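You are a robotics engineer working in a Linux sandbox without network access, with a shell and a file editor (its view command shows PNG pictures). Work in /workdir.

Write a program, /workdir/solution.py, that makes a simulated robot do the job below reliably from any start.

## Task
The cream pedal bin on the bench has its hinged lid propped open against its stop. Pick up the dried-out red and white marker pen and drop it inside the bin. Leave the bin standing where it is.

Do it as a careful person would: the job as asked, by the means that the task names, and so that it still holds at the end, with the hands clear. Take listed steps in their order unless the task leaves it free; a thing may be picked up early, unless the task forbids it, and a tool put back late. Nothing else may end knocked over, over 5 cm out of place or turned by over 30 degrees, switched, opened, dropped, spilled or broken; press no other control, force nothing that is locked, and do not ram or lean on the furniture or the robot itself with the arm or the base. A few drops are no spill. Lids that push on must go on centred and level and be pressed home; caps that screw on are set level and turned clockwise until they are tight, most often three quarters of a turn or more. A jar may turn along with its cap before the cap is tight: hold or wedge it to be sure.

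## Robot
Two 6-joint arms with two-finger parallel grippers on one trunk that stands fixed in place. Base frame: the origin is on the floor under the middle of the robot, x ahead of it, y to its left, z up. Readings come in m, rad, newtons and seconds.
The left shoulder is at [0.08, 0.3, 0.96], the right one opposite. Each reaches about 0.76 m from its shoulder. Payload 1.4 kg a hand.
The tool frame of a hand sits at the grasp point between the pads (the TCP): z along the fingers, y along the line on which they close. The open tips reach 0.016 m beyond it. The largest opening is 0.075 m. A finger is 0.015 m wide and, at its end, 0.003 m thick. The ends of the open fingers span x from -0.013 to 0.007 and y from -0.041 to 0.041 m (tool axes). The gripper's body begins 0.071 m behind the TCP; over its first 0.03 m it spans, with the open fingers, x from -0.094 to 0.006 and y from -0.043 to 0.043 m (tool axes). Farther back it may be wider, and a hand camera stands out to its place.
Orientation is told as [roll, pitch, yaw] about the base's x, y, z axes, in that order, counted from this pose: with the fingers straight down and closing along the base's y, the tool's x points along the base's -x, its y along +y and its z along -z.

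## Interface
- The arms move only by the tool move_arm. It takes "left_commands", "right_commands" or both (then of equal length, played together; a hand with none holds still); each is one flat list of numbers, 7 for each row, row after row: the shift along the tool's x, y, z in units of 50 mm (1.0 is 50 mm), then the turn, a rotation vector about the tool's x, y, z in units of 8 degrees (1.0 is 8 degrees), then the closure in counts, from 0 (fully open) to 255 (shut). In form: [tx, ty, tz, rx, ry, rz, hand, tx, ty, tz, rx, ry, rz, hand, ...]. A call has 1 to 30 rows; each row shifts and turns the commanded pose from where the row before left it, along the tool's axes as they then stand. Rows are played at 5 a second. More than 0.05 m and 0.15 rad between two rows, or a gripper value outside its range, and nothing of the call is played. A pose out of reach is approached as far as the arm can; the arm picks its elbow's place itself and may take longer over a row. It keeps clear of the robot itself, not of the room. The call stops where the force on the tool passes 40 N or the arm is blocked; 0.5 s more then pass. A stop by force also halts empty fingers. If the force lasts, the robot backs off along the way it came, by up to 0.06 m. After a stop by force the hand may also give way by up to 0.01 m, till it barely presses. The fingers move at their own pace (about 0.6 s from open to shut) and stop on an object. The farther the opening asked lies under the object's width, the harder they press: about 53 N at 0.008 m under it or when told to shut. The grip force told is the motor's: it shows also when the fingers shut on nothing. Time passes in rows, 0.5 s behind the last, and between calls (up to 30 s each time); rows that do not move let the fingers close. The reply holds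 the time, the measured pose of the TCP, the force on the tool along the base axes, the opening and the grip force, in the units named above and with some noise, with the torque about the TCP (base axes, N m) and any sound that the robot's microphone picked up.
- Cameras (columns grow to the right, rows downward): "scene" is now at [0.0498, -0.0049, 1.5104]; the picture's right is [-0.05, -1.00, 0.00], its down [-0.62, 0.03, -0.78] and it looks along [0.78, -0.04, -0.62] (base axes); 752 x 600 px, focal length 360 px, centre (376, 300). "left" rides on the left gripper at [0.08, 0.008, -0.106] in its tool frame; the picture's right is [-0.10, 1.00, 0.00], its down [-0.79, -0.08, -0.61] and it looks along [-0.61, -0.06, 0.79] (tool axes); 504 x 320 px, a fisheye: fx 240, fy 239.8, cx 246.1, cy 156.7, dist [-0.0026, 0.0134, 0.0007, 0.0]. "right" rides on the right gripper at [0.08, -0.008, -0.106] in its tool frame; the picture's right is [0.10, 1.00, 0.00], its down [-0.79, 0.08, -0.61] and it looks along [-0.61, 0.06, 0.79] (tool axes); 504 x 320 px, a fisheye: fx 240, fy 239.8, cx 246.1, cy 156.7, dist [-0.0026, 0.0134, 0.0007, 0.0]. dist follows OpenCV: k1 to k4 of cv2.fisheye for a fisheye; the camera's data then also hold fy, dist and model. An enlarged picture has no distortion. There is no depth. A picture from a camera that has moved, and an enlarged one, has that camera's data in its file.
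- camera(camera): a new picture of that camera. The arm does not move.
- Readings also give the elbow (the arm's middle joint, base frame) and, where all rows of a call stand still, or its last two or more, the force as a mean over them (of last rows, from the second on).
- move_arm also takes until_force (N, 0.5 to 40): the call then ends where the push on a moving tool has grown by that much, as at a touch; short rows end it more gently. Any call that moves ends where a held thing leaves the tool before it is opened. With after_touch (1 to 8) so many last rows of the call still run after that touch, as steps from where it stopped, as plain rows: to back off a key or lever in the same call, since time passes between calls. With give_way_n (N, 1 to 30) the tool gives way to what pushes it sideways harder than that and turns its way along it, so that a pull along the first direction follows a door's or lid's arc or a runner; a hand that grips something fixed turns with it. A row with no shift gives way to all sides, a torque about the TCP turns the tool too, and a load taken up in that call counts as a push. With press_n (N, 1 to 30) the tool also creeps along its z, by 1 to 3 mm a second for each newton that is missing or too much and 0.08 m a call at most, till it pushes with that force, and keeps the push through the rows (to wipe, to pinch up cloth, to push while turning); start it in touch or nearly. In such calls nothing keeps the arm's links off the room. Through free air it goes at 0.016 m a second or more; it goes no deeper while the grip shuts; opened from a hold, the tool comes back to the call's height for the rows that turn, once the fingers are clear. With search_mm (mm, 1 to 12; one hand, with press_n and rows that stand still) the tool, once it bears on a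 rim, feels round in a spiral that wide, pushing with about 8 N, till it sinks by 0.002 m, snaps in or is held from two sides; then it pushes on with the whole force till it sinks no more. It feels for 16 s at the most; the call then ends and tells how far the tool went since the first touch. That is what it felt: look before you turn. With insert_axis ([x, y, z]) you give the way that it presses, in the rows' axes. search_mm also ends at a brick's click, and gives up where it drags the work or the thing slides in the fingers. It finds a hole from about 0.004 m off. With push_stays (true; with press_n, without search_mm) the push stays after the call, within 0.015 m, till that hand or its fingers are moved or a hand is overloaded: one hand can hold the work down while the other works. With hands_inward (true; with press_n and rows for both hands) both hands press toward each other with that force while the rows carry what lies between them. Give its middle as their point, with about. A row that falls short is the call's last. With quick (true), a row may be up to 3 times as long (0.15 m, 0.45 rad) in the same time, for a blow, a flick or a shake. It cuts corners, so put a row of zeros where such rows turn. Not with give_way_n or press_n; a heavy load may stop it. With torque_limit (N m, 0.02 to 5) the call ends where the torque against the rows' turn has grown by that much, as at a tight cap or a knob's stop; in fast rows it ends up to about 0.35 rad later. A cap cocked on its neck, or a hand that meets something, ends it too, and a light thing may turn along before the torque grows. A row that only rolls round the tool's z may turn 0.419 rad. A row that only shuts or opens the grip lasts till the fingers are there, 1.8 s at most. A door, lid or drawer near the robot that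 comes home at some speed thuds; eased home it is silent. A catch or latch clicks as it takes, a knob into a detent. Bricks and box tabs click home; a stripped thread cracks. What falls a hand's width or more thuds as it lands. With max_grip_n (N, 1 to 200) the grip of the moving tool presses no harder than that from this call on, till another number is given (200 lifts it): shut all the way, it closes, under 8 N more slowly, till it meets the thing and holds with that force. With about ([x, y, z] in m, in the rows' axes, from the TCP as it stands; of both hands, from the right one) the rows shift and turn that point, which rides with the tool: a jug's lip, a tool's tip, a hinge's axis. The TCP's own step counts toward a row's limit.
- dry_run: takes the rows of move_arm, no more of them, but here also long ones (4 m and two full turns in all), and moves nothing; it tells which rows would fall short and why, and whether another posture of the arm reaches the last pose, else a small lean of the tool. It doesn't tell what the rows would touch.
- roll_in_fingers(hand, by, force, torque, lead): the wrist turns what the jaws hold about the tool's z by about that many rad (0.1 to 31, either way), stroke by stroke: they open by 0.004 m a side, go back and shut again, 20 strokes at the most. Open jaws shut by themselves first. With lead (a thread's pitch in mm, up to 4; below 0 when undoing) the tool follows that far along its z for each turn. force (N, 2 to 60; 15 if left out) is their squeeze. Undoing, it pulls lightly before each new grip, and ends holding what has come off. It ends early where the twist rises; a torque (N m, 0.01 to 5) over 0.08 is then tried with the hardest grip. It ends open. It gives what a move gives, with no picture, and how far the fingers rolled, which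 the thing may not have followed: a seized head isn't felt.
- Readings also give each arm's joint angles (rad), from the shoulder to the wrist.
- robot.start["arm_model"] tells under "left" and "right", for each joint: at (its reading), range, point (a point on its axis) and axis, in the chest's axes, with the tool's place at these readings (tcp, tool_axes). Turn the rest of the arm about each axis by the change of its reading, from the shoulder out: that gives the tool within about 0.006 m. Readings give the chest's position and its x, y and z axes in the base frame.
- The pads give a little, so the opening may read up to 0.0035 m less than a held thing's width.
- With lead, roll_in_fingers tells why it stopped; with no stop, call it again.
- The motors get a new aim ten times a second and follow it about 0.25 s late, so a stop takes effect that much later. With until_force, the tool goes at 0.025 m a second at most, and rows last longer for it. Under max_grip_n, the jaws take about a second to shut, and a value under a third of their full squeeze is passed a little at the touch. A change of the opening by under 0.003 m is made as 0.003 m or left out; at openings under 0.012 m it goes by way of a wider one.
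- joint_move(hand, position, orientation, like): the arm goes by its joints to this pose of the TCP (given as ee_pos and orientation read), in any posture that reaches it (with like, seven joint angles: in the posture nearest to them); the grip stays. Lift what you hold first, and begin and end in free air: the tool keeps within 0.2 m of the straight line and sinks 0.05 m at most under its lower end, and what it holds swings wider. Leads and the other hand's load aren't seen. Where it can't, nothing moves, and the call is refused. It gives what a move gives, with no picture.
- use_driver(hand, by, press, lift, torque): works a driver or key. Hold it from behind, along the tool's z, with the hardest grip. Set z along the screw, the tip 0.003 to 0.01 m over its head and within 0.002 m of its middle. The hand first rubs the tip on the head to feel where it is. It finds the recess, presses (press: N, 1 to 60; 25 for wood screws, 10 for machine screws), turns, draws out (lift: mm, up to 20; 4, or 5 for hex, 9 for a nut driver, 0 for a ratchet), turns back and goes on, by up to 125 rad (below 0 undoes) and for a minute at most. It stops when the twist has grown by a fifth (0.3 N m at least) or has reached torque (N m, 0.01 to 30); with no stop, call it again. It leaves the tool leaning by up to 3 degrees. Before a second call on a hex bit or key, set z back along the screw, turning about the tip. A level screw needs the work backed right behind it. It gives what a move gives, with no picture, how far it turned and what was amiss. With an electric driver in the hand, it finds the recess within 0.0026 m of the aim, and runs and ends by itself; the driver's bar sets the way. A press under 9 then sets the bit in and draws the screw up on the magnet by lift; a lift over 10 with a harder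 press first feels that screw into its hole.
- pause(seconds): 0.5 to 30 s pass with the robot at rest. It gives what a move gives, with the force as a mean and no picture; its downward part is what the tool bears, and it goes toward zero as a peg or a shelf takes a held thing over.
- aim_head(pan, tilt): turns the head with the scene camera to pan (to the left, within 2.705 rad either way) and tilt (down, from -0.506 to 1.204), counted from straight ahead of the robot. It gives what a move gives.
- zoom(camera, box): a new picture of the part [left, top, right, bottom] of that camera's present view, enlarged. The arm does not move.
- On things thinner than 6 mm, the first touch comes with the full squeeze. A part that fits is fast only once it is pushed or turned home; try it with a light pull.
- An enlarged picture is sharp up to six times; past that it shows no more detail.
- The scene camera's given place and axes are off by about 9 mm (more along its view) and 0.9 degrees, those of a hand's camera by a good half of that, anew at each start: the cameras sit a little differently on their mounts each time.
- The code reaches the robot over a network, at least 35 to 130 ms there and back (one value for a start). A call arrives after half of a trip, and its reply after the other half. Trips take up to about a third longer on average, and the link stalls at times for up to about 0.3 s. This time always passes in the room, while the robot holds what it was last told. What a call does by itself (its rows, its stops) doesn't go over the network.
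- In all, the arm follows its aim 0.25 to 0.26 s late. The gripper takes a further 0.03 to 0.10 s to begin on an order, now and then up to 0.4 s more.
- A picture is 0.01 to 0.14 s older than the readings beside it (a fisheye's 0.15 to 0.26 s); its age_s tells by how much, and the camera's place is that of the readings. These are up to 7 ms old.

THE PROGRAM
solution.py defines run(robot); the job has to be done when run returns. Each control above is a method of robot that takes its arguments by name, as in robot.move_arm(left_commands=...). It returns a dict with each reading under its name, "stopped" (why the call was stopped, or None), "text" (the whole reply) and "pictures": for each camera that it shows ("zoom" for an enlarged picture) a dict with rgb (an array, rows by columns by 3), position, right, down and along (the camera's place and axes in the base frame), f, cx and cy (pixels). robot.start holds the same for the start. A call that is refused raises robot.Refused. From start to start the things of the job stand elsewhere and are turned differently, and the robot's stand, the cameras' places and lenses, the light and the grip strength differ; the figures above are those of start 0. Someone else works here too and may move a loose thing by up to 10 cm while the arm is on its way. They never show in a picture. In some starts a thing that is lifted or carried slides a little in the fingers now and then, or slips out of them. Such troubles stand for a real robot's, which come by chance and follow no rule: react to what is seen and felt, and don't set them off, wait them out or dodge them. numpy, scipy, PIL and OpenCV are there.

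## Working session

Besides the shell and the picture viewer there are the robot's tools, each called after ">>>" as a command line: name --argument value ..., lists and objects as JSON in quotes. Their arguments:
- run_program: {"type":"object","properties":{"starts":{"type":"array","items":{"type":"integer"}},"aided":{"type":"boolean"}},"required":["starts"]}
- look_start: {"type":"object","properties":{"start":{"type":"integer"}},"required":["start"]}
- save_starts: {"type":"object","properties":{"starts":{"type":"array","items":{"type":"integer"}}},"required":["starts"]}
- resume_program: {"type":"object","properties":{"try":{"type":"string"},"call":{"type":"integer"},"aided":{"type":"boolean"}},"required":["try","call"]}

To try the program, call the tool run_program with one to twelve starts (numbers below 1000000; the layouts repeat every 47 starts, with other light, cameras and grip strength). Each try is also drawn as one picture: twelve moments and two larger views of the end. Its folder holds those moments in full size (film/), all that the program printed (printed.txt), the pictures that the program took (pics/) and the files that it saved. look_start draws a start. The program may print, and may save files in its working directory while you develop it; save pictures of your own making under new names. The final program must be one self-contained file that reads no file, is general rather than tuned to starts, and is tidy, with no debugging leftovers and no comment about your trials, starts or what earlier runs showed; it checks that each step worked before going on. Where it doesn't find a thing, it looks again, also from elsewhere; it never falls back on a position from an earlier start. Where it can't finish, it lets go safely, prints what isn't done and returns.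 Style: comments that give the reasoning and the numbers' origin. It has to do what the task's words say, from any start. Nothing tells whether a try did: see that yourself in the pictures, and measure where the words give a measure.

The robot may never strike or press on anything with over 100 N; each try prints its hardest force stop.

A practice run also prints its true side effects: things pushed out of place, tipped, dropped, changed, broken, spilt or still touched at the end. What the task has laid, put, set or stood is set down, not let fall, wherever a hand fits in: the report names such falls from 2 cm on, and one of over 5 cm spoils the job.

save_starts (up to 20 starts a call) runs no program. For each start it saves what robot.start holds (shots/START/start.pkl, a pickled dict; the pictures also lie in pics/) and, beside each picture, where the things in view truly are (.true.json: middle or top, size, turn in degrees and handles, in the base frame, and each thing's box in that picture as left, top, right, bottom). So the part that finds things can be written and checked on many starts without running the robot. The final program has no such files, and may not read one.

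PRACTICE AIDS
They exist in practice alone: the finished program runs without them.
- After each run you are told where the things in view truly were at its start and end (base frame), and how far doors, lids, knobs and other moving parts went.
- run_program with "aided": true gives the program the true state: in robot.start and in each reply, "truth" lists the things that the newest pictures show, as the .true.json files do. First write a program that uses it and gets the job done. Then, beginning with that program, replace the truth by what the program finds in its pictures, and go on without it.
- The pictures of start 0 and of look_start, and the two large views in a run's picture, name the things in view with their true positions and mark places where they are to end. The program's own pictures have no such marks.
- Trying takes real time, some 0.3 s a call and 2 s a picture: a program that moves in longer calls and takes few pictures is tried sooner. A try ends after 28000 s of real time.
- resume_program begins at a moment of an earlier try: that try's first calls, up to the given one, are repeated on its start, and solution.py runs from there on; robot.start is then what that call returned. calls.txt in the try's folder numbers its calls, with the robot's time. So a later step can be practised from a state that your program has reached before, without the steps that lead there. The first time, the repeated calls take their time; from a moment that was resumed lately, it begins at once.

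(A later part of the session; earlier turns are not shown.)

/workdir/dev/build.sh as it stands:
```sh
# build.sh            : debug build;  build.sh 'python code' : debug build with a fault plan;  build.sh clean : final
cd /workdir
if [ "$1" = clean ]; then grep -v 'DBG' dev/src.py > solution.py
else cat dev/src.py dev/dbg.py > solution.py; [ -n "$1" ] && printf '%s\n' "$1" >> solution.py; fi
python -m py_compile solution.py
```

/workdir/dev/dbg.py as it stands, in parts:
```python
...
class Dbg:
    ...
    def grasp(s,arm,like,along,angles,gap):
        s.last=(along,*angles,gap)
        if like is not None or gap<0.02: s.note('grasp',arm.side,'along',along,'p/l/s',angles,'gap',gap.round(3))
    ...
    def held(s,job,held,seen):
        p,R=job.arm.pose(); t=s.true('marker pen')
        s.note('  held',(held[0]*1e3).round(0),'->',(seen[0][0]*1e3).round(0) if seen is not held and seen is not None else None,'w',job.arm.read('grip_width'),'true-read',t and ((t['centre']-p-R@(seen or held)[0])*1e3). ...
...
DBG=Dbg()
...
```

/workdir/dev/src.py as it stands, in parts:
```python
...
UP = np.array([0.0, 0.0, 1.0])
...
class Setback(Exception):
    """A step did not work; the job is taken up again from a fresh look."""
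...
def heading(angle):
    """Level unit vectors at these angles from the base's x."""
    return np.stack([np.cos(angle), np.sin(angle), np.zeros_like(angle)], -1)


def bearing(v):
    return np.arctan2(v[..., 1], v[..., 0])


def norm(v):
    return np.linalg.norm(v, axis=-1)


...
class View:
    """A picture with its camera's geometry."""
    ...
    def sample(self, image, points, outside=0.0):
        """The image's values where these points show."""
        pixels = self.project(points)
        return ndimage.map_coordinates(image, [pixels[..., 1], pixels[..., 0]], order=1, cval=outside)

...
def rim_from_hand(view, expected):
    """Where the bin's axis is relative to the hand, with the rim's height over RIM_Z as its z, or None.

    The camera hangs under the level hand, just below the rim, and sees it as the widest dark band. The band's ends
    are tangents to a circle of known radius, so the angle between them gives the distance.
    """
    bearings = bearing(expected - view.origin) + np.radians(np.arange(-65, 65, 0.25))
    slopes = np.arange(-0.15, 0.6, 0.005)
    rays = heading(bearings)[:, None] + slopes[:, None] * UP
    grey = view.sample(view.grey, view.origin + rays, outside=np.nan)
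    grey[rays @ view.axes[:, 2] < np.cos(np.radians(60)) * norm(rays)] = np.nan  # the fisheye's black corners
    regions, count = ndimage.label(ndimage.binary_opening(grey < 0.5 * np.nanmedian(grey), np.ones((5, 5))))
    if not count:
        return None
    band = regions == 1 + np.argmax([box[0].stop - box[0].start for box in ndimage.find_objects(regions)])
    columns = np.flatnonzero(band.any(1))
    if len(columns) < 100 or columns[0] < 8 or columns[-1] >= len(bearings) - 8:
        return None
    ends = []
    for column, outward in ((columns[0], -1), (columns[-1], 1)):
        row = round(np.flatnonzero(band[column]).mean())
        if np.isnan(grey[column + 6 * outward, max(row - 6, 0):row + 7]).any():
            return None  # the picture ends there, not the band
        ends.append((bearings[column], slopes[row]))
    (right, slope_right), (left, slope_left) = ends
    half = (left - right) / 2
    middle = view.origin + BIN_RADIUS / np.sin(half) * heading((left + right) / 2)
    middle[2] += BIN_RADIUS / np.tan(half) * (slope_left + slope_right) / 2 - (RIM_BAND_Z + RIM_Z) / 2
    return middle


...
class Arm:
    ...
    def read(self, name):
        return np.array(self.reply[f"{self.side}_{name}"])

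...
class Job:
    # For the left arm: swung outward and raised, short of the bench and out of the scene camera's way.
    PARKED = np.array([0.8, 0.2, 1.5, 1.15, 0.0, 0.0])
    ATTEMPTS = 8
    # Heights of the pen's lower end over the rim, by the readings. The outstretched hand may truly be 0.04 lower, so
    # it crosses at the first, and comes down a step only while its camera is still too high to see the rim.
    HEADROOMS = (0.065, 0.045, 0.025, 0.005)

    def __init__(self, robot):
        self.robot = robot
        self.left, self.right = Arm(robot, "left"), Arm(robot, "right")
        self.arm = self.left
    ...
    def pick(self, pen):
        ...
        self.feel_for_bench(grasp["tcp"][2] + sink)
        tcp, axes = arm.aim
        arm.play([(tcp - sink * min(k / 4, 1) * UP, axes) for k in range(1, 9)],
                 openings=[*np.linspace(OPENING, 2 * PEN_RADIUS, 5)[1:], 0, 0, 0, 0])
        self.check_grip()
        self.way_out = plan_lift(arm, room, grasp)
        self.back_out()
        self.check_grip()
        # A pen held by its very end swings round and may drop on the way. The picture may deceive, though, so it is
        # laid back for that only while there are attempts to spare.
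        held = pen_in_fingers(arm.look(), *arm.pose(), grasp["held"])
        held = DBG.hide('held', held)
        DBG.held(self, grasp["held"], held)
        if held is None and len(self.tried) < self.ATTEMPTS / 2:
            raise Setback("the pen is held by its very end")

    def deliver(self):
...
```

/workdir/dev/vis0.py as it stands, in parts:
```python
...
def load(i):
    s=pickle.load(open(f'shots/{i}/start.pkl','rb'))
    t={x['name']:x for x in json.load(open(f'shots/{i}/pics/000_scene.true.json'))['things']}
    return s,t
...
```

View /workdir/dev/o.png

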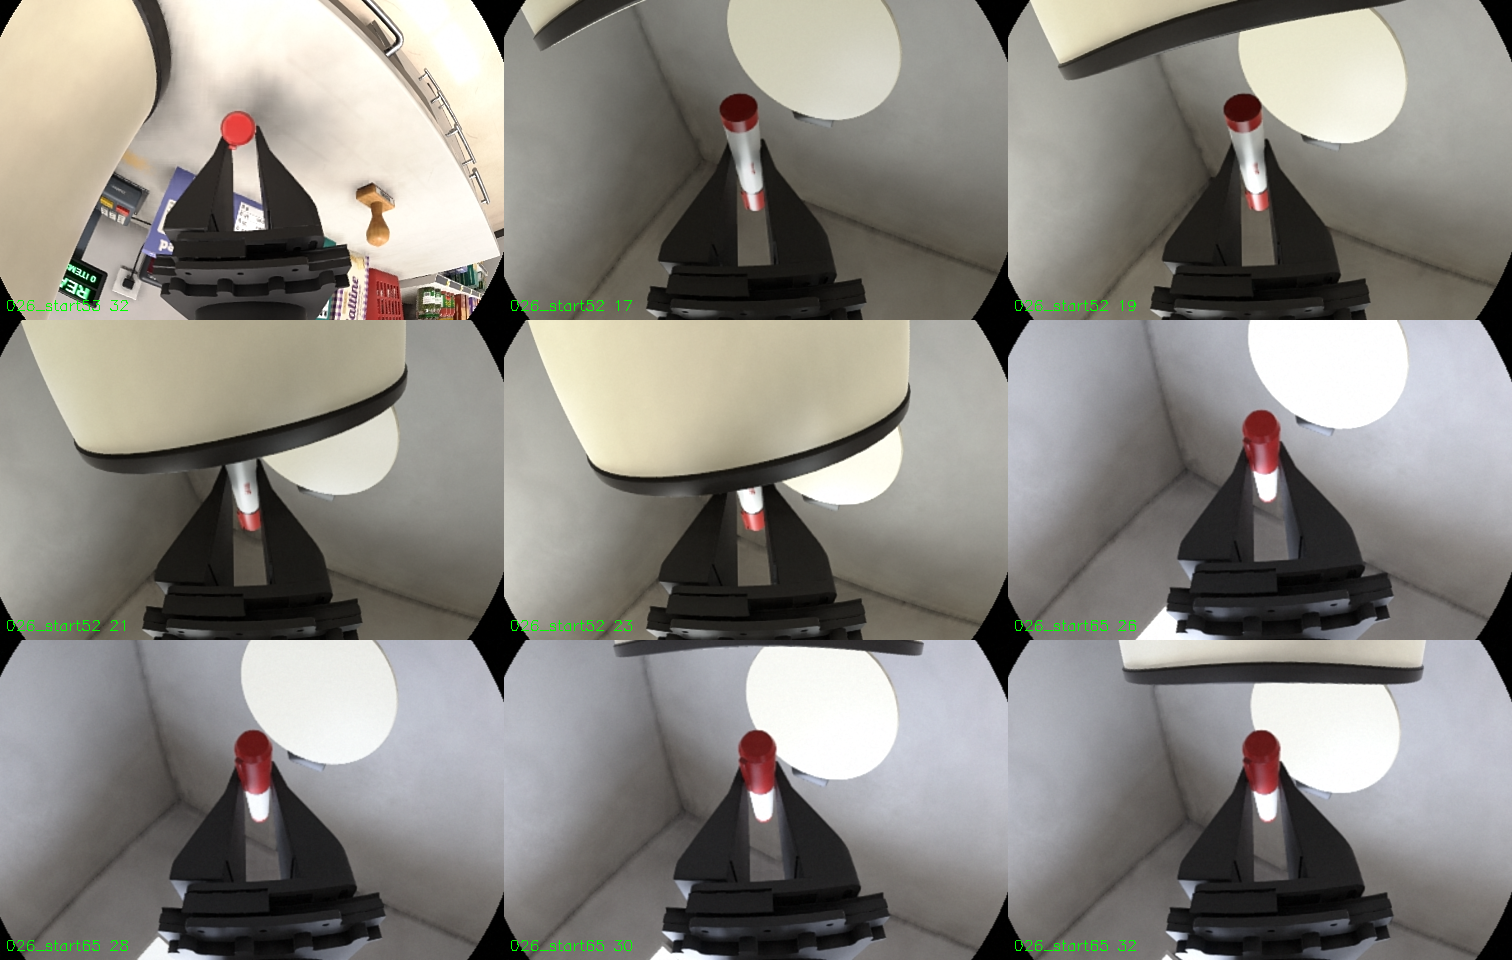

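```bash
cd /workdir; cat > dev/t16.py <<'E'
# offline: rim measurement on all logged level-hand pictures
import pickle,glob,json,sys,os
exec(open('dev/src.py').read()+open('dev/dbg.py').read()); DBG.quiet=True
if not os.path.exists('dev/rims.pkl') or 'new' in sys.argv:
    L=[]
    for f in sorted(glob.glob('runs/*/log.pkl')):
        if f.split('/')[1]<'016': continue
        log=pickle.load(open(f,'rb')); b=[x for x in log[0][2].get('truth',[]) if x['name']=='pedal bin']
        if not b: continue
        b=np.r_[b[0]['centre'][:2],0]; last=None
        for i,(n,k,r) in enumerate(log):
            if 'left_ee_pos' in r: last=r
            if n=='camera' and k['camera']!='scene':
                s=k['camera']; p=np.array(last[s+'_ee_pos']); pic=r['pictures'][s]
                if p[2]>1.2 and norm((p-b)[:2])<0.13 and 0.18<norm((np.array(pic['position'])-b)[:2]):
                    t=[x for x in r.get('truth',[]) if x['name']=='marker pen']
                    L.append((f.split('/')[1],i,pic,b,p))
    pickle.dump(L,open('dev/rims.pkl','wb'))
L=pickle.load(open('dev/rims.pkl','rb'))
old={}; exec(open('dev/src_before21.py').read()+open('dev/dbg.py').read(),old)
runs={}
for name,i,pic,b,p in L:
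    v=View(pic); o=old['rim_from_hand'](v,b); n=rim_from_hand(v,b)
    f=lambda x:'-' if x is None else '(%d,%d,%d)'%tuple((x-b)*1e3)
    same=(o is None and n is None) or (o is not None and n is not None and norm(o-n)<0.003)
    runs.setdefault(name,[]).append((f(n) if same else f'{i}:{f(o)}=>{f(n)}',same,n is not None))
for name,r in runs.items():
    if 'all' in sys.argv or not all(x[1] for x in r) or not any(x[2] for x in r): print(name,*[x[0] for x in r])
print(len(runs),len(L))
if 'lev' in sys.argv:
  for name,i,pic,b,p in L[::4]+[x for x in L if x[0]=='026_start52']:
    v=View(pic); bearings = bearing(b - v.origin) + np.radians(np.arange(-65, 65, 0.25)); slopes = np.arange(-0.15, 0.9, 0.005)
    rays = heading(bearings)[:, None] + slopes[:, None] * UP; g = v.sample(v.grey, v.origin + rays, outside=np.nan); g[rays @ v.axes[:, 2] < 0.5 * norm(rays)] = np.nan
    print(name,i,np.nanpercentile(g,[1,5,10,15,20,25,30,50]).round(2))
E
python dev/t16.py lev
```

```text
016_start25 -
016_start7 -
017_start31 - -
56 113
016_start18 18 [0.13 0.22 0.34 0.46 0.51 0.56 0.64 0.89]
016_start5 23 [0.11 0.22 0.4  0.53 0.67 0.77 0.82 0.93]
017_start25 19 [0.14 0.35 0.45 0.5  0.55 0.65 0.73 0.89]
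017_start31 24 [0.31 0.42 0.47 0.51 0.57 0.65 0.71 0.92]
017_start8 28 [0.14 0.2  0.37 0.47 0.53 0.61 0.68 0.85]
018_start13 17 [0.12 0.2  0.34 0.46 0.53 0.62 0.69 0.87]
018_start15 22 [0.15 0.26 0.42 0.53 0.6  0.68 0.76 0.94]
018_start19 17 [0.13 0.29 0.41 0.46 0.53 0.65 0.73 0.93]
018_start20 21 [0.1  0.19 0.28 0.48 0.53 0.62 0.71 0.92]
018_start9 17 [0.14 0.24 0.42 0.49 0.54 0.61 0.69 0.91]
019_start24 18 [0.09 0.19 0.25 0.41 0.47 0.56 0.66 0.94]
019_start28 17 [0.1  0.18 0.28 0.46 0.57 0.68 0.76 0.93]
019_start33 17 [0.11 0.19 0.46 0.56 0.65 0.71 0.76 0.91]
020_start60 19 [0.12 0.21 0.33 0.48 0.56 0.66 0.73 0.92]
020_start63 18 [0.13 0.23 0.36 0.51 0.59 0.66 0.72 0.94]
020_start73 35 [0.15 0.34 0.43 0.48 0.56 0.66 0.73 0.9 ]
020_start76 21 [0.12 0.18 0.34 0.47 0.54 0.64 0.73 0.92]
021_start71 45 [0.11 0.29 0.45 0.52 0.61 0.7  0.76 0.92]
021_start73 35 [0.12 0.17 0.3  0.41 0.46 0.55 0.67 0.91]
024_start74 25 [0.15 0.28 0.47 0.52 0.58 0.67 0.74 0.92]
025_start110 45 [0.11 0.16 0.28 0.49 0.57 0.6  0.65 0.89]
026_start50 20 [0.16 0.22 0.42 0.49 0.54 0.62 0.69 0.89]
026_start52 23 [0.13 0.23 0.47 0.72 0.83 0.87 0.9  0.95]
026_start55 21 [0.15 0.37 0.46 0.52 0.62 0.69 0.74 0.88]
026_start57 22 [0.14 0.38 0.51 0.58 0.66 0.72 0.78 0.9 ]
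026_start59 18 [0.17 0.45 0.52 0.57 0.65 0.71 0.77 0.89]
026_start64 20 [0.14 0.31 0.46 0.51 0.6  0.7  0.76 0.91]
026_start65 30 [0.17 0.33 0.46 0.51 0.54 0.6  0.68 0.9 ]
026_start66 28 [0.13 0.21 0.26 0.44 0.53 0.59 0.67 0.93]
026_start52 17 [0.19 0.48 0.56 0.63 0.7  0.75 0.79 0.92]
026_start52 19 [0.16 0.26 0.48 0.56 0.64 0.71 0.77 0.94]
026_start52 21 [0.12 0.23 0.4  0.56 0.74 0.84 0.88 0.95]
026_start52 23 [0.13 0.23 0.47 0.72 0.83 0.87 0.9  0.95]
```

```bash
cd /workdir; cat > dev/t17.py <<'E'
import pickle,sys
src=open('dev/src.py').read(); L=pickle.load(open('dev/rims.pkl','rb'))
res={}
for smax in (0.6,0.9):
  for th in (0.3,0.35,0.4,0.45,0.5,0.55):
    g={}; exec(src.replace('np.arange(-0.15, 0.6, 0.005)',f'np.arange(-0.15, {smax}, 0.005)').replace('grey < 0.5 * np.nanmedian',f'grey < {th} * np.nanmedian')+open('dev/dbg.py').read(),g); np=g['np']
    r=[]
    for name,i,pic,b,p in L:
        x=g['rim_from_hand'](g['View'](pic),b); r.append(np.full(3,np.nan) if x is None else (x-b)*1e3)
    res[smax,th]=np.array(r)
ref=np.nanmedian(np.array(list(res.values())),0)
for k,r in res.items():
    d=np.linalg.norm(r-ref,axis=1)
    print(k,'found',np.sum(d==d),'within3',np.sum(d<3),'>6',[(L[j][0],L[j][1],round(d[j])) for j in np.flatnonzero(d>6)],'52:',[r[j].round() for j in range(len(L)) if L[j][0]=='026_start52'][2:])
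E
python dev/t17.py 2>/dev/null
```

```text
(0.6, 0.3) found 53 within3 0 >6 [('016_start18', 18, 31), ('016_start27', 16, 15), ('016_start32', 17, 14), ('016_start5', 23, 17), ('017_start2', 20, 16), ('017_start25', 23, 16), ('017_start3', 17, 17), ('017_start31', 26, 8), ('017_start6', 18, 18), ('017_start8', 28, 17), ('018_start12', 22, 15), ('018_start13', 17, 16), ('018_start14', 18, 12), ('018_start15', 22, 19), ('018_start16', 17, 16), ('018_start17', 20, 13), ('018_start19', 19, 13), ('018_start20', 21, 10), ('018_start21', 20, 19), ('018_start22', 17, 16), ('018_start9', 17, 17), ('019_start11', 17, 11), ('019_start23', 20, 14), ('019_start24', 18, 11), ('019_start26', 22, 17), ('019_start28', 17, 13), ('019_start29', 25, 13), ('019_start29', 27, 14), ('019_start30', 24, 12), ('019_start33', 19, 10), ('019_start34', 17, 25), ('020_start60', 19, 13), ('020_start61', 22, 17), ('020_start63', 18, 18), ('020_start69', 18, 15), ('020_start73', 37, 10), ('020_start76', 21, 15), ('021_start71', 47, 13), ('021_start73', 35, 13), ('024_start54', 35, 9), ('024_start74', 27, 17), ('025_start110', 45, 14), ('026_start50', 20, 14), ('026_start52', 21, 217), ('026_start53', 53, 19), ('026_start55', 23, 14), ('026_start56', 19, 14), ('026_start57', 26, 18), ('026_start58', 17, 10), ('026_start59', 22, 14), ('026_start64', 22, 14), ('026_start65', 32, 55), ('026_start66', 28, 17)] 52: [array([338., -21., 199.]), array([nan, nan, nan])]
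(0.6, 0.35) found 53 within3 0 >6 [('016_start18', 18, 7), ('016_start27', 16, 6), ('016_start5', 23, 8), ('017_start2', 20, 7), ('017_start3', 17, 9), ('017_start6', 18, 7), ('018_start12', 22, 8), ('018_start15', 20, 7), ('018_start15', 22, 8), ('018_start19', 19, 7), ('018_start22', 17, 8), ('018_start9', 17, 7), ('019_start26', 22, 7), ('019_start29', 27, 7), ('019_start34', 17, 7), ('020_start61', 22, 6), ('020_start63', 18, 9), ('020_start69', 18, 7), ('020_start76', 21, 7), ('020_start81', 25, 7), ('021_start73', 35, 6), ('026_start52', 21, 198), ('026_start53', 53, 7), ('026_start64', 22, 6), ('026_start65', 32, 9), ('026_start66', 28, 7)] 52: [array([322., -12., 188.]), array([nan, nan, nan])]
(0.6, 0.4) found 55 within3 52 >6 [('026_start52', 21, 177)] 52: [array([307.,  -6., 171.]), array([nan, nan, nan])]
(0.6, 0.45) found 55 within3 48 >6 [('017_start31', 26, 10), ('026_start52', 21, 169)] 52: [array([300.,  -2., 166.]), array([nan, nan, nan])]
(0.6, 0.5) found 54 within3 8 >6 [('026_start52', 21, 160), ('026_start65', 32, 6)] 52: [array([293.,  -0., 160.]), array([nan, nan, nan])]
(0.6, 0.55) found 60 within3 0 >6 [('016_start27', 16, 6), ('017_start2', 20, 6), ('017_start25', 23, 7), ('017_start3', 17, 7), ('017_start8', 28, 6), ('018_start12', 22, 7), ('018_start15', 22, 8), ('018_start19', 19, 7), ('018_start21', 20, 7), ('019_start11', 17, 9), ('019_start23', 20, 7), ('019_start26', 22, 7), ('019_start34', 17, 7), ('020_start73', 33, 147), ('020_start73', 35, 179), ('021_start73', 31, 68), ('021_start73', 33, 74), ('024_start74', 23, 26), ('026_start52', 21, 157), ('026_start53', 53, 6), ('026_start55', 19, 73), ('026_start55', 23, 7), ('026_start56', 19, 6), ('026_start57', 26, 6), ('026_start65', 32, 9), ('026_start66', 28, 7)] 52: [array([290.,   2.,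 158.]), array([nan, nan, nan])]
(0.9, 0.3) found 55 within3 1 >6 [('016_start18', 18, 35), ('016_start27', 16, 21), ('016_start32', 17, 16), ('016_start5', 23, 18), ('017_start2', 20, 20), ('017_start25', 23, 17), ('017_start3', 17, 17), ('017_start31', 26, 16), ('017_start6', 18, 21), ('017_start8', 28, 25), ('018_start12', 22, 16), ('018_start13', 17, 18), ('018_start14', 18, 13), ('018_start15', 22, 28), ('018_start16', 17, 17), ('018_start17', 20, 18), ('018_start19', 19, 14), ('018_start20', 17, 17), ('018_start20', 21, 15), ('018_start21', 20, 23), ('018_start22', 17, 18), ('018_start9', 17, 19), ('019_start11', 17, 15), ('019_start23', 20, 23), ('019_start24', 18, 11), ('019_start26', 22, 23), ('019_start28', 17, 12), ('019_start29', 25, 21), ('019_start29', 27, 16), ('019_start30', 24, 12), ('019_start33', 19, 11), ('019_start34', 17, 28), ('020_start60', 19, 15), ('020_start61', 22, 18), ('020_start69', 18, 15), ('020_start73', 37, 15), ('020_start76', 21, 16), ('021_start71', 47, 13), ('021_start73', 35, 15), ('024_start54', 35, 10), ('024_start74', 27, 20), ('025_start110', 45, 21), ('026_start50', 20, 17), ('026_start52', 21, 156), ('026_start52', 23, 20), ('026_start53', 53, 21), ('026_start55', 23, 19), ('026_start56', 19, 16), ('026_start57', 26, 20), ('026_start58', 17, 12), ('026_start59', 22, 22), ('026_start64', 22, 17), ('026_start65', 32, 118), ('026_start66', 28, 17)] 52: [array([  3., -14.,  34.]), array([  5., -13.,  40.])]
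(0.9, 0.35) found 59 within3 0 >6 [('016_start18', 18, 8), ('016_start27', 16, 9), ('016_start32', 17, 7), ('016_start5', 23, 9), ('017_start2', 18, 123), ('017_start2', 20, 10), ('017_start25', 23, 8), ('017_start3', 17, 9), ('017_start6', 18, 9), ('017_start8', 28, 10), ('018_start12', 22, 10), ('018_start13', 17, 7), ('018_start15', 20, 13), ('018_start15', 22, 10), ('018_start16', 17, 8), ('018_start17', 20, 8), ('018_start19', 19, 7), ('018_start20', 17, 10), ('018_start21', 20, 9), ('018_start22', 17, 9), ('018_start9', 17, 10), ('019_start11', 17, 7), ('019_start23', 20, 8), ('019_start26', 22, 9), ('019_start29', 27, 8), ('019_start34', 17, 10), ('020_start60', 19, 7), ('020_start61', 22, 8), ('020_start63', 18, 11), ('020_start69', 18, 6), ('020_start73', 37, 6), ('020_start76', 21, 9), ('020_start81', 25, 9), ('021_start71', 45, 157), ('021_start73', 35, 7), ('024_start74', 27, 7), ('025_start110', 45, 7), ('026_start47', 27, 10), ('026_start50', 20, 7), ('026_start52', 21, 162), ('026_start52', 23, 10), ('026_start53', 53, 9), ('026_start55', 23, 10), ('026_start57', 26, 9), ('026_start59', 22, 8), ('026_start64', 22, 8), ('026_start65', 32, 13), ('026_start66', 26, 30), ('026_start66', 28, 8)] 52: [array([ -1., -11.,  31.]), array([ -1., -10.,  33.])]
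(0.9, 0.4) found 63 within3 42 >6 [('017_start2', 18, 66), ('017_start25', 19, 150), ('017_start25', 21, 135), ('020_start73', 33, 72), ('020_start73', 35, 48), ('021_start71', 45, 145), ('026_start52', 21, 167), ('026_start66', 26, 20)] 52: [array([ -5., -10.,  26.]), array([-4., -8., 27.])]
(0.9, 0.45) found 73 within3 57 >6 [('016_start25', 17, 20), ('017_start31', 26, 8), ('018_start19', 17, 71), ('019_start23', 18, 112), ('020_start73', 33, 22), ('020_start73', 35, 16), ('020_start81', 21, 92), ('020_start81', 23, 55), ('024_start74', 23, 216), ('026_start52', 21, 170), ('026_start53', 51, 175), ('026_start65', 30, 12)] 52: [array([-7., -8., 24.]), array([-8., -7., 22.])]
(0.9, 0.5) found 80 within3 20 >6 [('016_start25', 17, 20), ('017_start2', 18, 85), ('017_start25', 19, 72), ('017_start25', 21, 117), ('018_start19', 17, 71), ('018_start19', 19, 48), ('018_start20', 17, 45), ('020_start73', 33, 223), ('020_start73', 35, 189), ('021_start71', 45, 76), ('021_start73', 31, 68), ('021_start73', 33, 74), ('024_start74', 23, 26), ('024_start74', 25, 142), ('026_start52', 21, 174), ('026_start53', 51, 175), ('026_start56', 17, 181), ('026_start57', 22, 77), ('026_start64', 18, 105), ('026_start64', 20, 108), ('026_start66', 24, 162), ('026_start66', 26, 76)] 52: [array([-9., -7., 19.]), array([-8., -6., 20.])]
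(0.9, 0.55) found 86 within3 16 >6 [('016_start5', 23, 6), ('017_start2', 18, 208), ('017_start3', 17, 48), ('018_start15', 22, 6), ('018_start19', 19, 54), ('018_start20', 17, 153), ('018_start20', 21, 51), ('018_start21', 20, 6), ('019_start11', 17, 8), ('019_start23', 18, 169), ('019_start23', 20, 6), ('019_start34', 17, 6), ('020_start81', 21, 136), ('020_start81', 23, 152), ('021_start71', 45, 201), ('024_start74', 23, 142), ('024_start74', 25, 142), ('026_start52', 21, 175), ('026_start52', 23, 8), ('026_start53', 53, 6), ('026_start55', 19, 73), ('026_start56', 17, 181), ('026_start57', 22, 77), ('026_start64', 18, 105), ('026_start64', 20, 108), ('026_start65', 32, 174), ('026_start66', 24, 162), ('026_start66', 26, 136)] 52: [array([-11.,  -7.,  19.]), array([-10.,  -6.,  18.])]
```

```bash
cd /workdir; python - <<'E'
s=open('dev/src.py').read()
def rep(a,b):
    global s
    assert s.count(a)==1,(s.count(a),a)
    s=s.replace(a,b)
a=s.index("    regions, count = ndimage.label(ndimage.binary_opening(grey < 0.5"); b=s.index("    (right, slope_right), (left, slope_left) = ends")
s=s[:a]+'''    # The band is darker than the wall's darkest corner. The slopes end under the fingers, and where that cuts off the
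    # band's middle, an added row joins its halves.
    dark = ndimage.binary_opening(grey < 0.38 * np.nanmedian(grey), np.ones((5, 5)))
    if not dark.any():
        return None
    regions = ndimage.label(np.pad(dark, ((0, 0), (0, 1)), constant_values=True))[0][:, :-1]
    band = max((regions == k for k in np.unique(regions[dark])), key=lambda region: region.any(1).sum())
    columns = np.flatnonzero(band.any(1))
    if len(columns) < 100 or columns[0] < 8 or columns[-1] >= len(bearings) - 8:
        return None
    ends = []
    for column, outward in ((columns[0], -1), (columns[-1], 1)):
        row, across = round(np.flatnonzero(band[column]).mean()), column + outward * np.arange(-8, 9)
        if np.isnan(grey[across, max(row - 6, 0):row + 7]).any():
            return None  # the picture ends there, not the band
        levels = grey[across, row]
        ends.append((bearings[across[np.argmax(levels > (levels[0] + levels[-1]) / 2)]], slopes[row]))
'''+s[b:]
open('dev/src.py','w').write(s)
E
python dev/t16.py all
```

```text
016_start18 18:(14,3,-17)=>(18,3,-16)
016_start25 -
016_start27 (15,2,-12)
016_start32 17:(2,-6,-1)=>(5,-5,1)
016_start5 23:(-7,-8,12)=>(-5,-7,16)
016_start7 -
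017_start2 - 20:(7,0,-10)=>(10,2,-10)
017_start25 - - (16,0,-12)
017_start3 17:(10,-19,22)=>(12,-17,24)
017_start31 - -
017_start6 (8,-2,-1)
017_start8 - (10,-4,-19)
018_start12 - - 22:(15,-7,-5)=>(17,-5,-4)
018_start13 (4,-1,12)
018_start14 18:(-5,-7,14)=>-
018_start15 - 20:(17,-1,-14)=>- 22:(20,0,-8)=>(25,0,-4)
018_start16 (5,-3,9)
018_start17 - (8,-6,0)
018_start19 - 19:(5,2,4)=>(10,2,7)
018_start20 - - (3,-2,3)
018_start21 - 20:(18,-10,0)=>(21,-8,0)
018_start22 17:(6,-2,4)=>(9,-4,7)
018_start9 (16,-6,15)
019_start11 17:(-7,-17,39)=>(-3,-18,45)
019_start23 - (17,4,-16)
019_start24 (1,-2,14)
019_start26 - - 22:(8,5,-12)=>(12,5,-12)
019_start28 (0,-8,19)
019_start29 - 27:(-3,-3,0)=>(0,-2,3)
019_start30 (1,-13,19)
019_start33 - (-1,-8,0)
019_start34 (10,-6,-1)
020_start60 - (5,-5,13)
020_start61 - 22:(-3,-10,13)=>(0,-9,15)
020_start63 - 18:(3,-4,5)=>-
020_start69 - 18:(4,-4,8)=>(7,-4,11)
020_start73 - - (15,5,-12)
020_start76 - - (10,-1,5)
020_start81 - - (8,0,-4)
021_start71 - (-5,6,3)
021_start73 - - (17,4,-9)
024_start54 - (4,-9,18)
024_start74 - - (8,-6,-9)
025_start110 - - (11,5,-6)
026_start47 - 27:(7,0,-4)=>-
026_start50 - (15,-11,17)
026_start52 - - 21:(293,0,160)=>(-5,-5,24) -
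026_start53 - 53:(13,-13,11)=>(17,-14,14)
026_start55 - - (11,0,-18)
026_start56 - 19:(7,-3,8)=>(8,-1,6)
026_start57 - - 26:(1,-5,-8)=>(4,-3,-7)
026_start58 (-4,-9,25)
026_start59 - - (2,-4,-16)
026_start64 - - (17,-4,0)
026_start65 - - - 32:(28,4,-16)=>(33,4,-16)
026_start66 - - (13,-2,1)
56 113
```

```bash
cd /workdir; python - <<'E'
s=open('dev/src.py').read()
def rep(a,b):
    global s
    assert s.count(a)==1,(s.count(a),a)
    s=s.replace(a,b)
rep('''column + outward * np.arange(-8, 9)
        if np.isnan(grey[across, max(row - 6, 0):row + 7]).any():''','''column + outward * np.arange(7)
        if np.isnan(grey[across, max(row - 6, 0):row + 7]).any():''')
rep('''        levels = grey[across, row]
        ends.append((bearings[across[np.argmax(levels > (levels[0] + levels[-1]) / 2)]], slopes[row]))
''','''        halfway = (np.median(grey[band]) + grey[across[-1], row]) / 2
        ends.append((bearings[across[np.argmax(grey[across, row] > halfway)]], slopes[row]))
''')
open('dev/src.py','w').write(s)
E
python dev/t16.py
```

```text
016_start18 18:(14,3,-17)=>(20,0,-15)
016_start25 -
016_start27 16:(13,0,-12)=>(19,-1,-12)
016_start32 17:(2,-6,-1)=>(9,-8,1)
016_start5 23:(-7,-8,12)=>(-4,-8,16)
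016_start7 -
017_start2 - 20:(7,0,-10)=>(13,0,-10)
017_start25 - - 23:(15,-2,-12)=>(19,-1,-12)
017_start3 17:(10,-19,22)=>(16,-20,25)
017_start31 - -
017_start6 18:(5,-2,0)=>(12,-4,-1)
017_start8 - 28:(10,-4,-19)=>(15,-6,-19)
018_start12 - - 22:(15,-7,-5)=>(19,-9,-3)
018_start13 17:(3,-1,10)=>(9,-4,12)
018_start14 18:(-5,-7,14)=>(-2,-10,15)
018_start15 - 20:(17,-1,-14)=>(24,-4,-13) 22:(20,0,-8)=>(26,-4,-3)
018_start16 17:(2,-3,10)=>(8,-6,9)
018_start17 - 20:(9,-7,-2)=>(13,-9,0)
018_start19 - 19:(5,2,4)=>(11,0,8)
018_start21 - 20:(18,-10,0)=>(23,-11,0)
018_start22 17:(6,-2,4)=>(12,-6,7)
018_start9 17:(16,-8,16)=>(21,-9,16)
019_start11 17:(-7,-17,39)=>(-3,-18,45)
019_start23 - 20:(17,2,-17)=>(21,0,-16)
019_start24 18:(0,-4,14)=>(3,-6,14)
019_start26 - - 22:(8,5,-12)=>(13,2,-11)
019_start28 17:(0,-10,18)=>(3,-12,19)
019_start29 - 27:(-3,-3,0)=>(1,-5,3)
019_start30 24:(1,-14,17)=>(5,-17,20)
019_start33 - 19:(-3,-9,0)=>(0,-12,0)
019_start34 17:(9,-6,0)=>(14,-9,-1)
020_start60 - 19:(3,-7,13)=>(8,-8,13)
020_start61 - 22:(-3,-10,13)=>(1,-11,16)
020_start63 - 18:(3,-4,5)=>-
020_start69 - 18:(4,-4,8)=>(8,-6,11)
020_start73 - - 37:(15,3,-12)=>(18,5,-12)
020_start76 - - 21:(10,-4,5)=>(14,-5,6)
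020_start81 - - 25:(5,0,-4)=>(11,-1,-4)
021_start71 - 47:(-6,4,3)=>(-2,3,3)
021_start73 - - 35:(15,3,-8)=>(18,4,-9)
024_start54 - 35:(3,-10,18)=>(7,-12,18)
024_start74 - - 27:(8,-8,-10)=>(13,-9,-8)
025_start110 - - 45:(10,7,-8)=>(14,5,-6)
026_start47 - 27:(7,0,-4)=>(12,-1,-3)
026_start50 - 20:(14,-13,17)=>(20,-14,17)
026_start52 - - 21:(293,0,160)=>(-5,-7,24) -
026_start53 - 53:(13,-13,11)=>(21,-18,14)
026_start55 - - 23:(11,0,-17)=>(14,-3,-18)
026_start56 - 19:(7,-3,8)=>(13,-4,7)
026_start57 - - 26:(1,-5,-8)=>(7,-6,-6)
026_start59 - - 22:(3,-5,-16)=>(7,-7,-16)
026_start64 - - 22:(17,-7,-1)=>(22,-8,0)
026_start65 - - - 32:(28,4,-16)=>(35,2,-15)
026_start66 - - 28:(10,-2,1)=>(15,-5,1)
56 113
```

```bash
cd /workdir; cat > dev/t18.py <<'E'
import pickle
exec(open('dev/src.py').read()+open('dev/dbg.py').read())
L=pickle.load(open('dev/rims.pkl','rb')); ims=[]
want={('026_start52',21),('026_start52',23),('026_start65',32),('020_start73',35),('020_start73',37),('026_start53',53),('020_start63',18),('026_start55',23),('016_start18',18)}
for name,i,pic,b,p in L:
    if (name,i) not in want: continue
    v=View(pic); bearings = bearing(b - v.origin) + np.radians(np.arange(-65, 65, 0.25)); slopes = np.arange(-0.15, 0.6, 0.005)
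    rays = heading(bearings)[:, None] + slopes[:, None] * UP; g = v.sample(v.grey, v.origin + rays, outside=np.nan); g[rays @ v.axes[:, 2] < 0.5 * norm(rays)] = np.nan
    m=np.nanmedian(g); a=np.nan_to_num(g.T[::-1,::-1]/m); im=np.repeat(np.uint8(np.clip(a*200,0,255))[...,None],3,2)
    im2=im.copy(); im2[(a<0.5)&(a>0)]=(0,160,255); im2[(a<0.38)&(a>0)]=(255,0,0); cv2.putText(im,f'{name} {i}',(5,140),0,0.5,(0,0,255),1)
    ims.append(np.hstack([im,im2]))
cv2.imwrite('dev/o.png',cv2.resize(np.vstack(ims),None,fx=1.3,fy=1.1))
E
python dev/t18.py
```

```text
(no output)
```

View /workdir/dev/o.png

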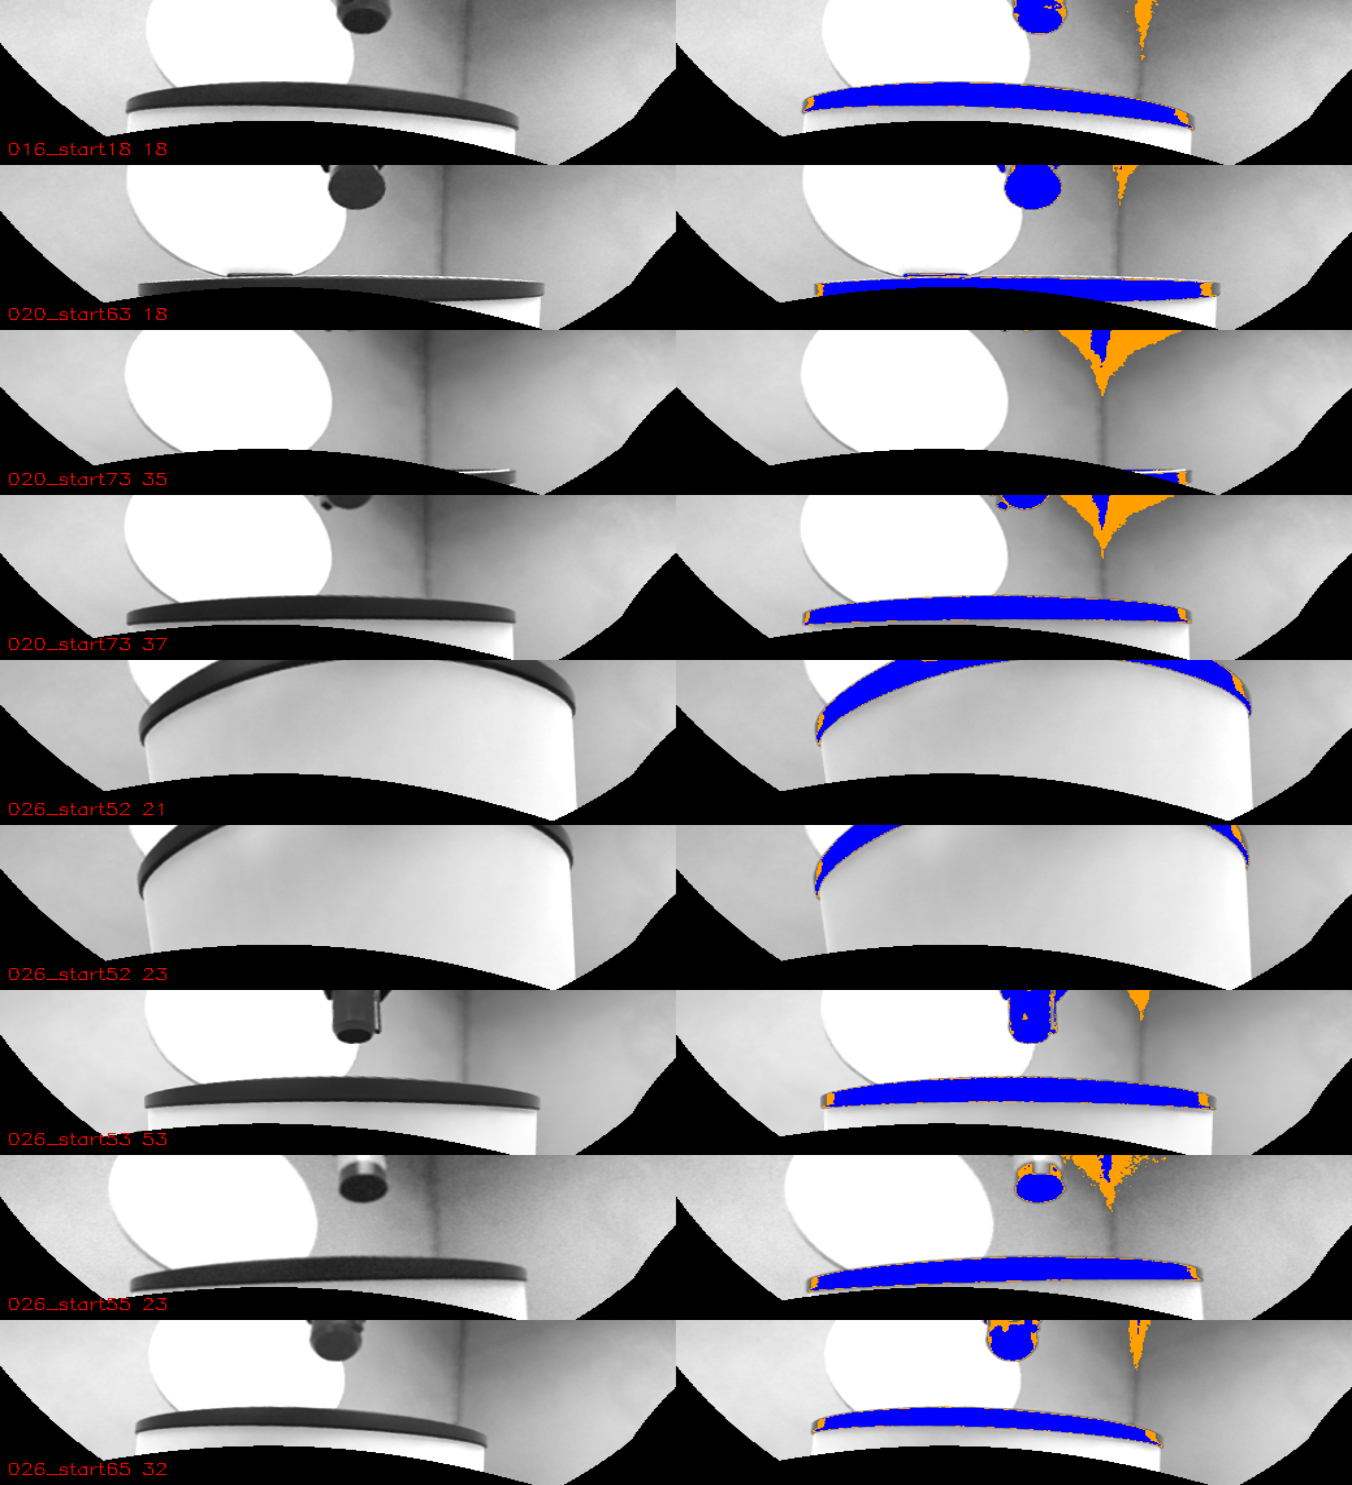

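```bash
cd /workdir; python - <<'E'
s=open('dev/src.py').read()
def rep(a,b):
    global s
    assert s.count(a)==1,(s.count(a),a)
    s=s.replace(a,b)
a=s.index("    # The band is darker than the wall's darkest"); b=s.index("    (right, slope_right), (left, slope_left) = ends")
s=s[:a]+'''    # The slopes end under the fingers. Where that cuts off the band's middle, an added row joins its halves.
    dark = ndimage.binary_opening(grey < 0.38 * np.nanmedian(grey), np.ones((5, 5)))
    if not dark.any():
        return None
    regions = ndimage.label(np.pad(dark, ((0, 0), (0, 1)), constant_values=True))[0][:, :-1]
    band = max((regions == k for k in np.unique(regions[dark])), key=lambda region: region.any(1).sum())
    columns = np.flatnonzero(band.any(1))
    if len(columns) < 100 or columns[0] < 18 or columns[-1] >= len(bearings) - 18:
        return None
    # Gloss lightens the band's last degrees, so its ends are where the level rises most steeply.
    ends = []
    for column, outward in ((columns[0], -1), (columns[-1], 1)):
        row, across = round(np.flatnonzero(band[column]).mean()), column + outward * np.arange(18)
        levels = grey[across, max(row - 3, 0):row + 4].mean(1)
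        if np.isnan(levels).any():
            return None  # the picture ends there, not the band
        ends.append((bearings[across[np.gradient(levels).argmax()]], slopes[row]))
'''+s[b:]
open('dev/src.py','w').write(s)
E
python dev/t16.py
```

```text
016_start18 18:(14,3,-17)=>(9,5,-17)
016_start25 -
016_start27 16:(13,0,-12)=>(9,3,-12)
016_start32 17:(2,-6,-1)=>(-2,-4,0)
016_start5 23:(-7,-8,12)=>(-10,-7,14)
016_start7 -
017_start2 - 20:(7,0,-10)=>(2,2,-11)
017_start25 - - 23:(15,-2,-12)=>(11,0,-12)
017_start3 17:(10,-19,22)=>(7,-17,23)
017_start31 - 26:-=>(10,-2,-8)
017_start6 18:(5,-2,0)=>(0,0,-1)
017_start8 26:-=>(6,0,-18) 28:(10,-4,-19)=>(5,0,-19)
018_start12 - 20:-=>(9,-5,-10) 22:(15,-7,-5)=>(12,-5,-5)
018_start13 17:(3,-1,10)=>(0,1,11)
018_start15 - 20:(17,-1,-14)=>(12,1,-14) 22:(20,0,-8)=>(15,0,-6)
018_start16 17:(2,-3,10)=>(0,-1,8)
018_start17 - 20:(9,-7,-2)=>(5,-5,-1)
018_start19 - 19:(5,2,4)=>(1,4,5)
018_start20 - 19:-=>(0,-1,-1) 21:(5,-4,2)=>(2,-1,3)
018_start21 - 20:(18,-10,0)=>(13,-8,0)
018_start22 17:(6,-2,4)=>(2,0,6)
018_start9 17:(16,-8,16)=>(11,-4,15)
019_start11 17:(-7,-17,39)=>(-9,-19,43)
019_start23 - 20:(17,2,-17)=>(13,5,-16)
019_start24 18:(0,-4,14)=>(-2,-3,13)
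019_start26 - - 22:(8,5,-12)=>(4,9,-13)
019_start28 17:(0,-10,18)=>(-5,-7,17)
019_start29 25:-=>(-5,-1,-3) 27:(-3,-3,0)=>(-6,-1,1)
019_start30 24:(1,-14,17)=>(-1,-13,18)
019_start33 - 19:(-3,-9,0)=>(-7,-6,0)
019_start34 17:(9,-6,0)=>(4,-3,-1)
020_start60 - 19:(3,-7,13)=>(0,-4,12)
020_start61 - 22:(-3,-10,13)=>(-6,-9,13)
020_start63 - 18:(3,-4,5)=>(-1,-2,4)
020_start69 - 18:(4,-4,8)=>(1,-2,9)
020_start73 - - 37:(15,3,-12)=>(11,5,-13)
020_start76 - - 21:(10,-4,5)=>(7,-2,4)
020_start81 - - 25:(5,0,-4)=>(1,2,-3)
021_start71 - 47:(-6,4,3)=>(-10,5,3)
021_start73 - - 35:(15,3,-8)=>(10,5,-10)
024_start54 - 35:(3,-10,18)=>(0,-8,17)
024_start74 - - 27:(8,-8,-10)=>(4,-5,-9)
026_start47 - 27:(7,0,-4)=>(3,0,-3)
026_start50 - 20:(14,-13,17)=>(10,-10,16)
026_start52 - - 21:(293,0,160)=>(-10,-5,22) -
026_start53 - 53:(13,-13,11)=>(8,-10,12)
026_start55 - - 23:(11,0,-17)=>(7,2,-19)
026_start56 - 19:(7,-3,8)=>(3,-1,6)
026_start57 - - 26:(1,-5,-8)=>(-3,-3,-7)
026_start58 17:(-5,-10,26)=>(-9,-9,24)
026_start59 - - 22:(3,-5,-16)=>(0,-2,-16)
026_start64 - - 22:(17,-7,-1)=>(12,-4,-1)
026_start65 - - - 32:(28,4,-16)=>(21,8,-17)
026_start66 - - 28:(10,-2,1)=>(5,0,0)
56 113
```

```bash
cd /workdir; python - <<'E'
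s=open('dev/src.py').read()
def rep(a,b):
    global s
    assert s.count(a)==1,(s.count(a),a)
    s=s.replace(a,b)
rep('''        # A pen held by its very end swings round and may drop on the way. The picture may deceive, though, so it is
        # laid back for that only while there are attempts to spare.
''','''        # If much less of the pen sticks out than planned, it has swung round or is held by its very end. The picture
        # may deceive, though, so it is laid back for a better grip only while there are attempts to spare.
''')
rep('''        if held is None and len(self.tried) < self.ATTEMPTS / 2:
            raise Setback("the pen is held by its very end")
''','''        if (held is None or held[0][0] < grasp["held"][0][0] - 0.012) and len(self.tried) <= self.ATTEMPTS / 2:
            raise Setback("the pen sits badly in the fingers")
''')
rep("ATTEMPTS = 8","ATTEMPTS = 10")
open('dev/src.py','w').write(s)
E
sh dev/build.sh
```

```text
(no output)
```

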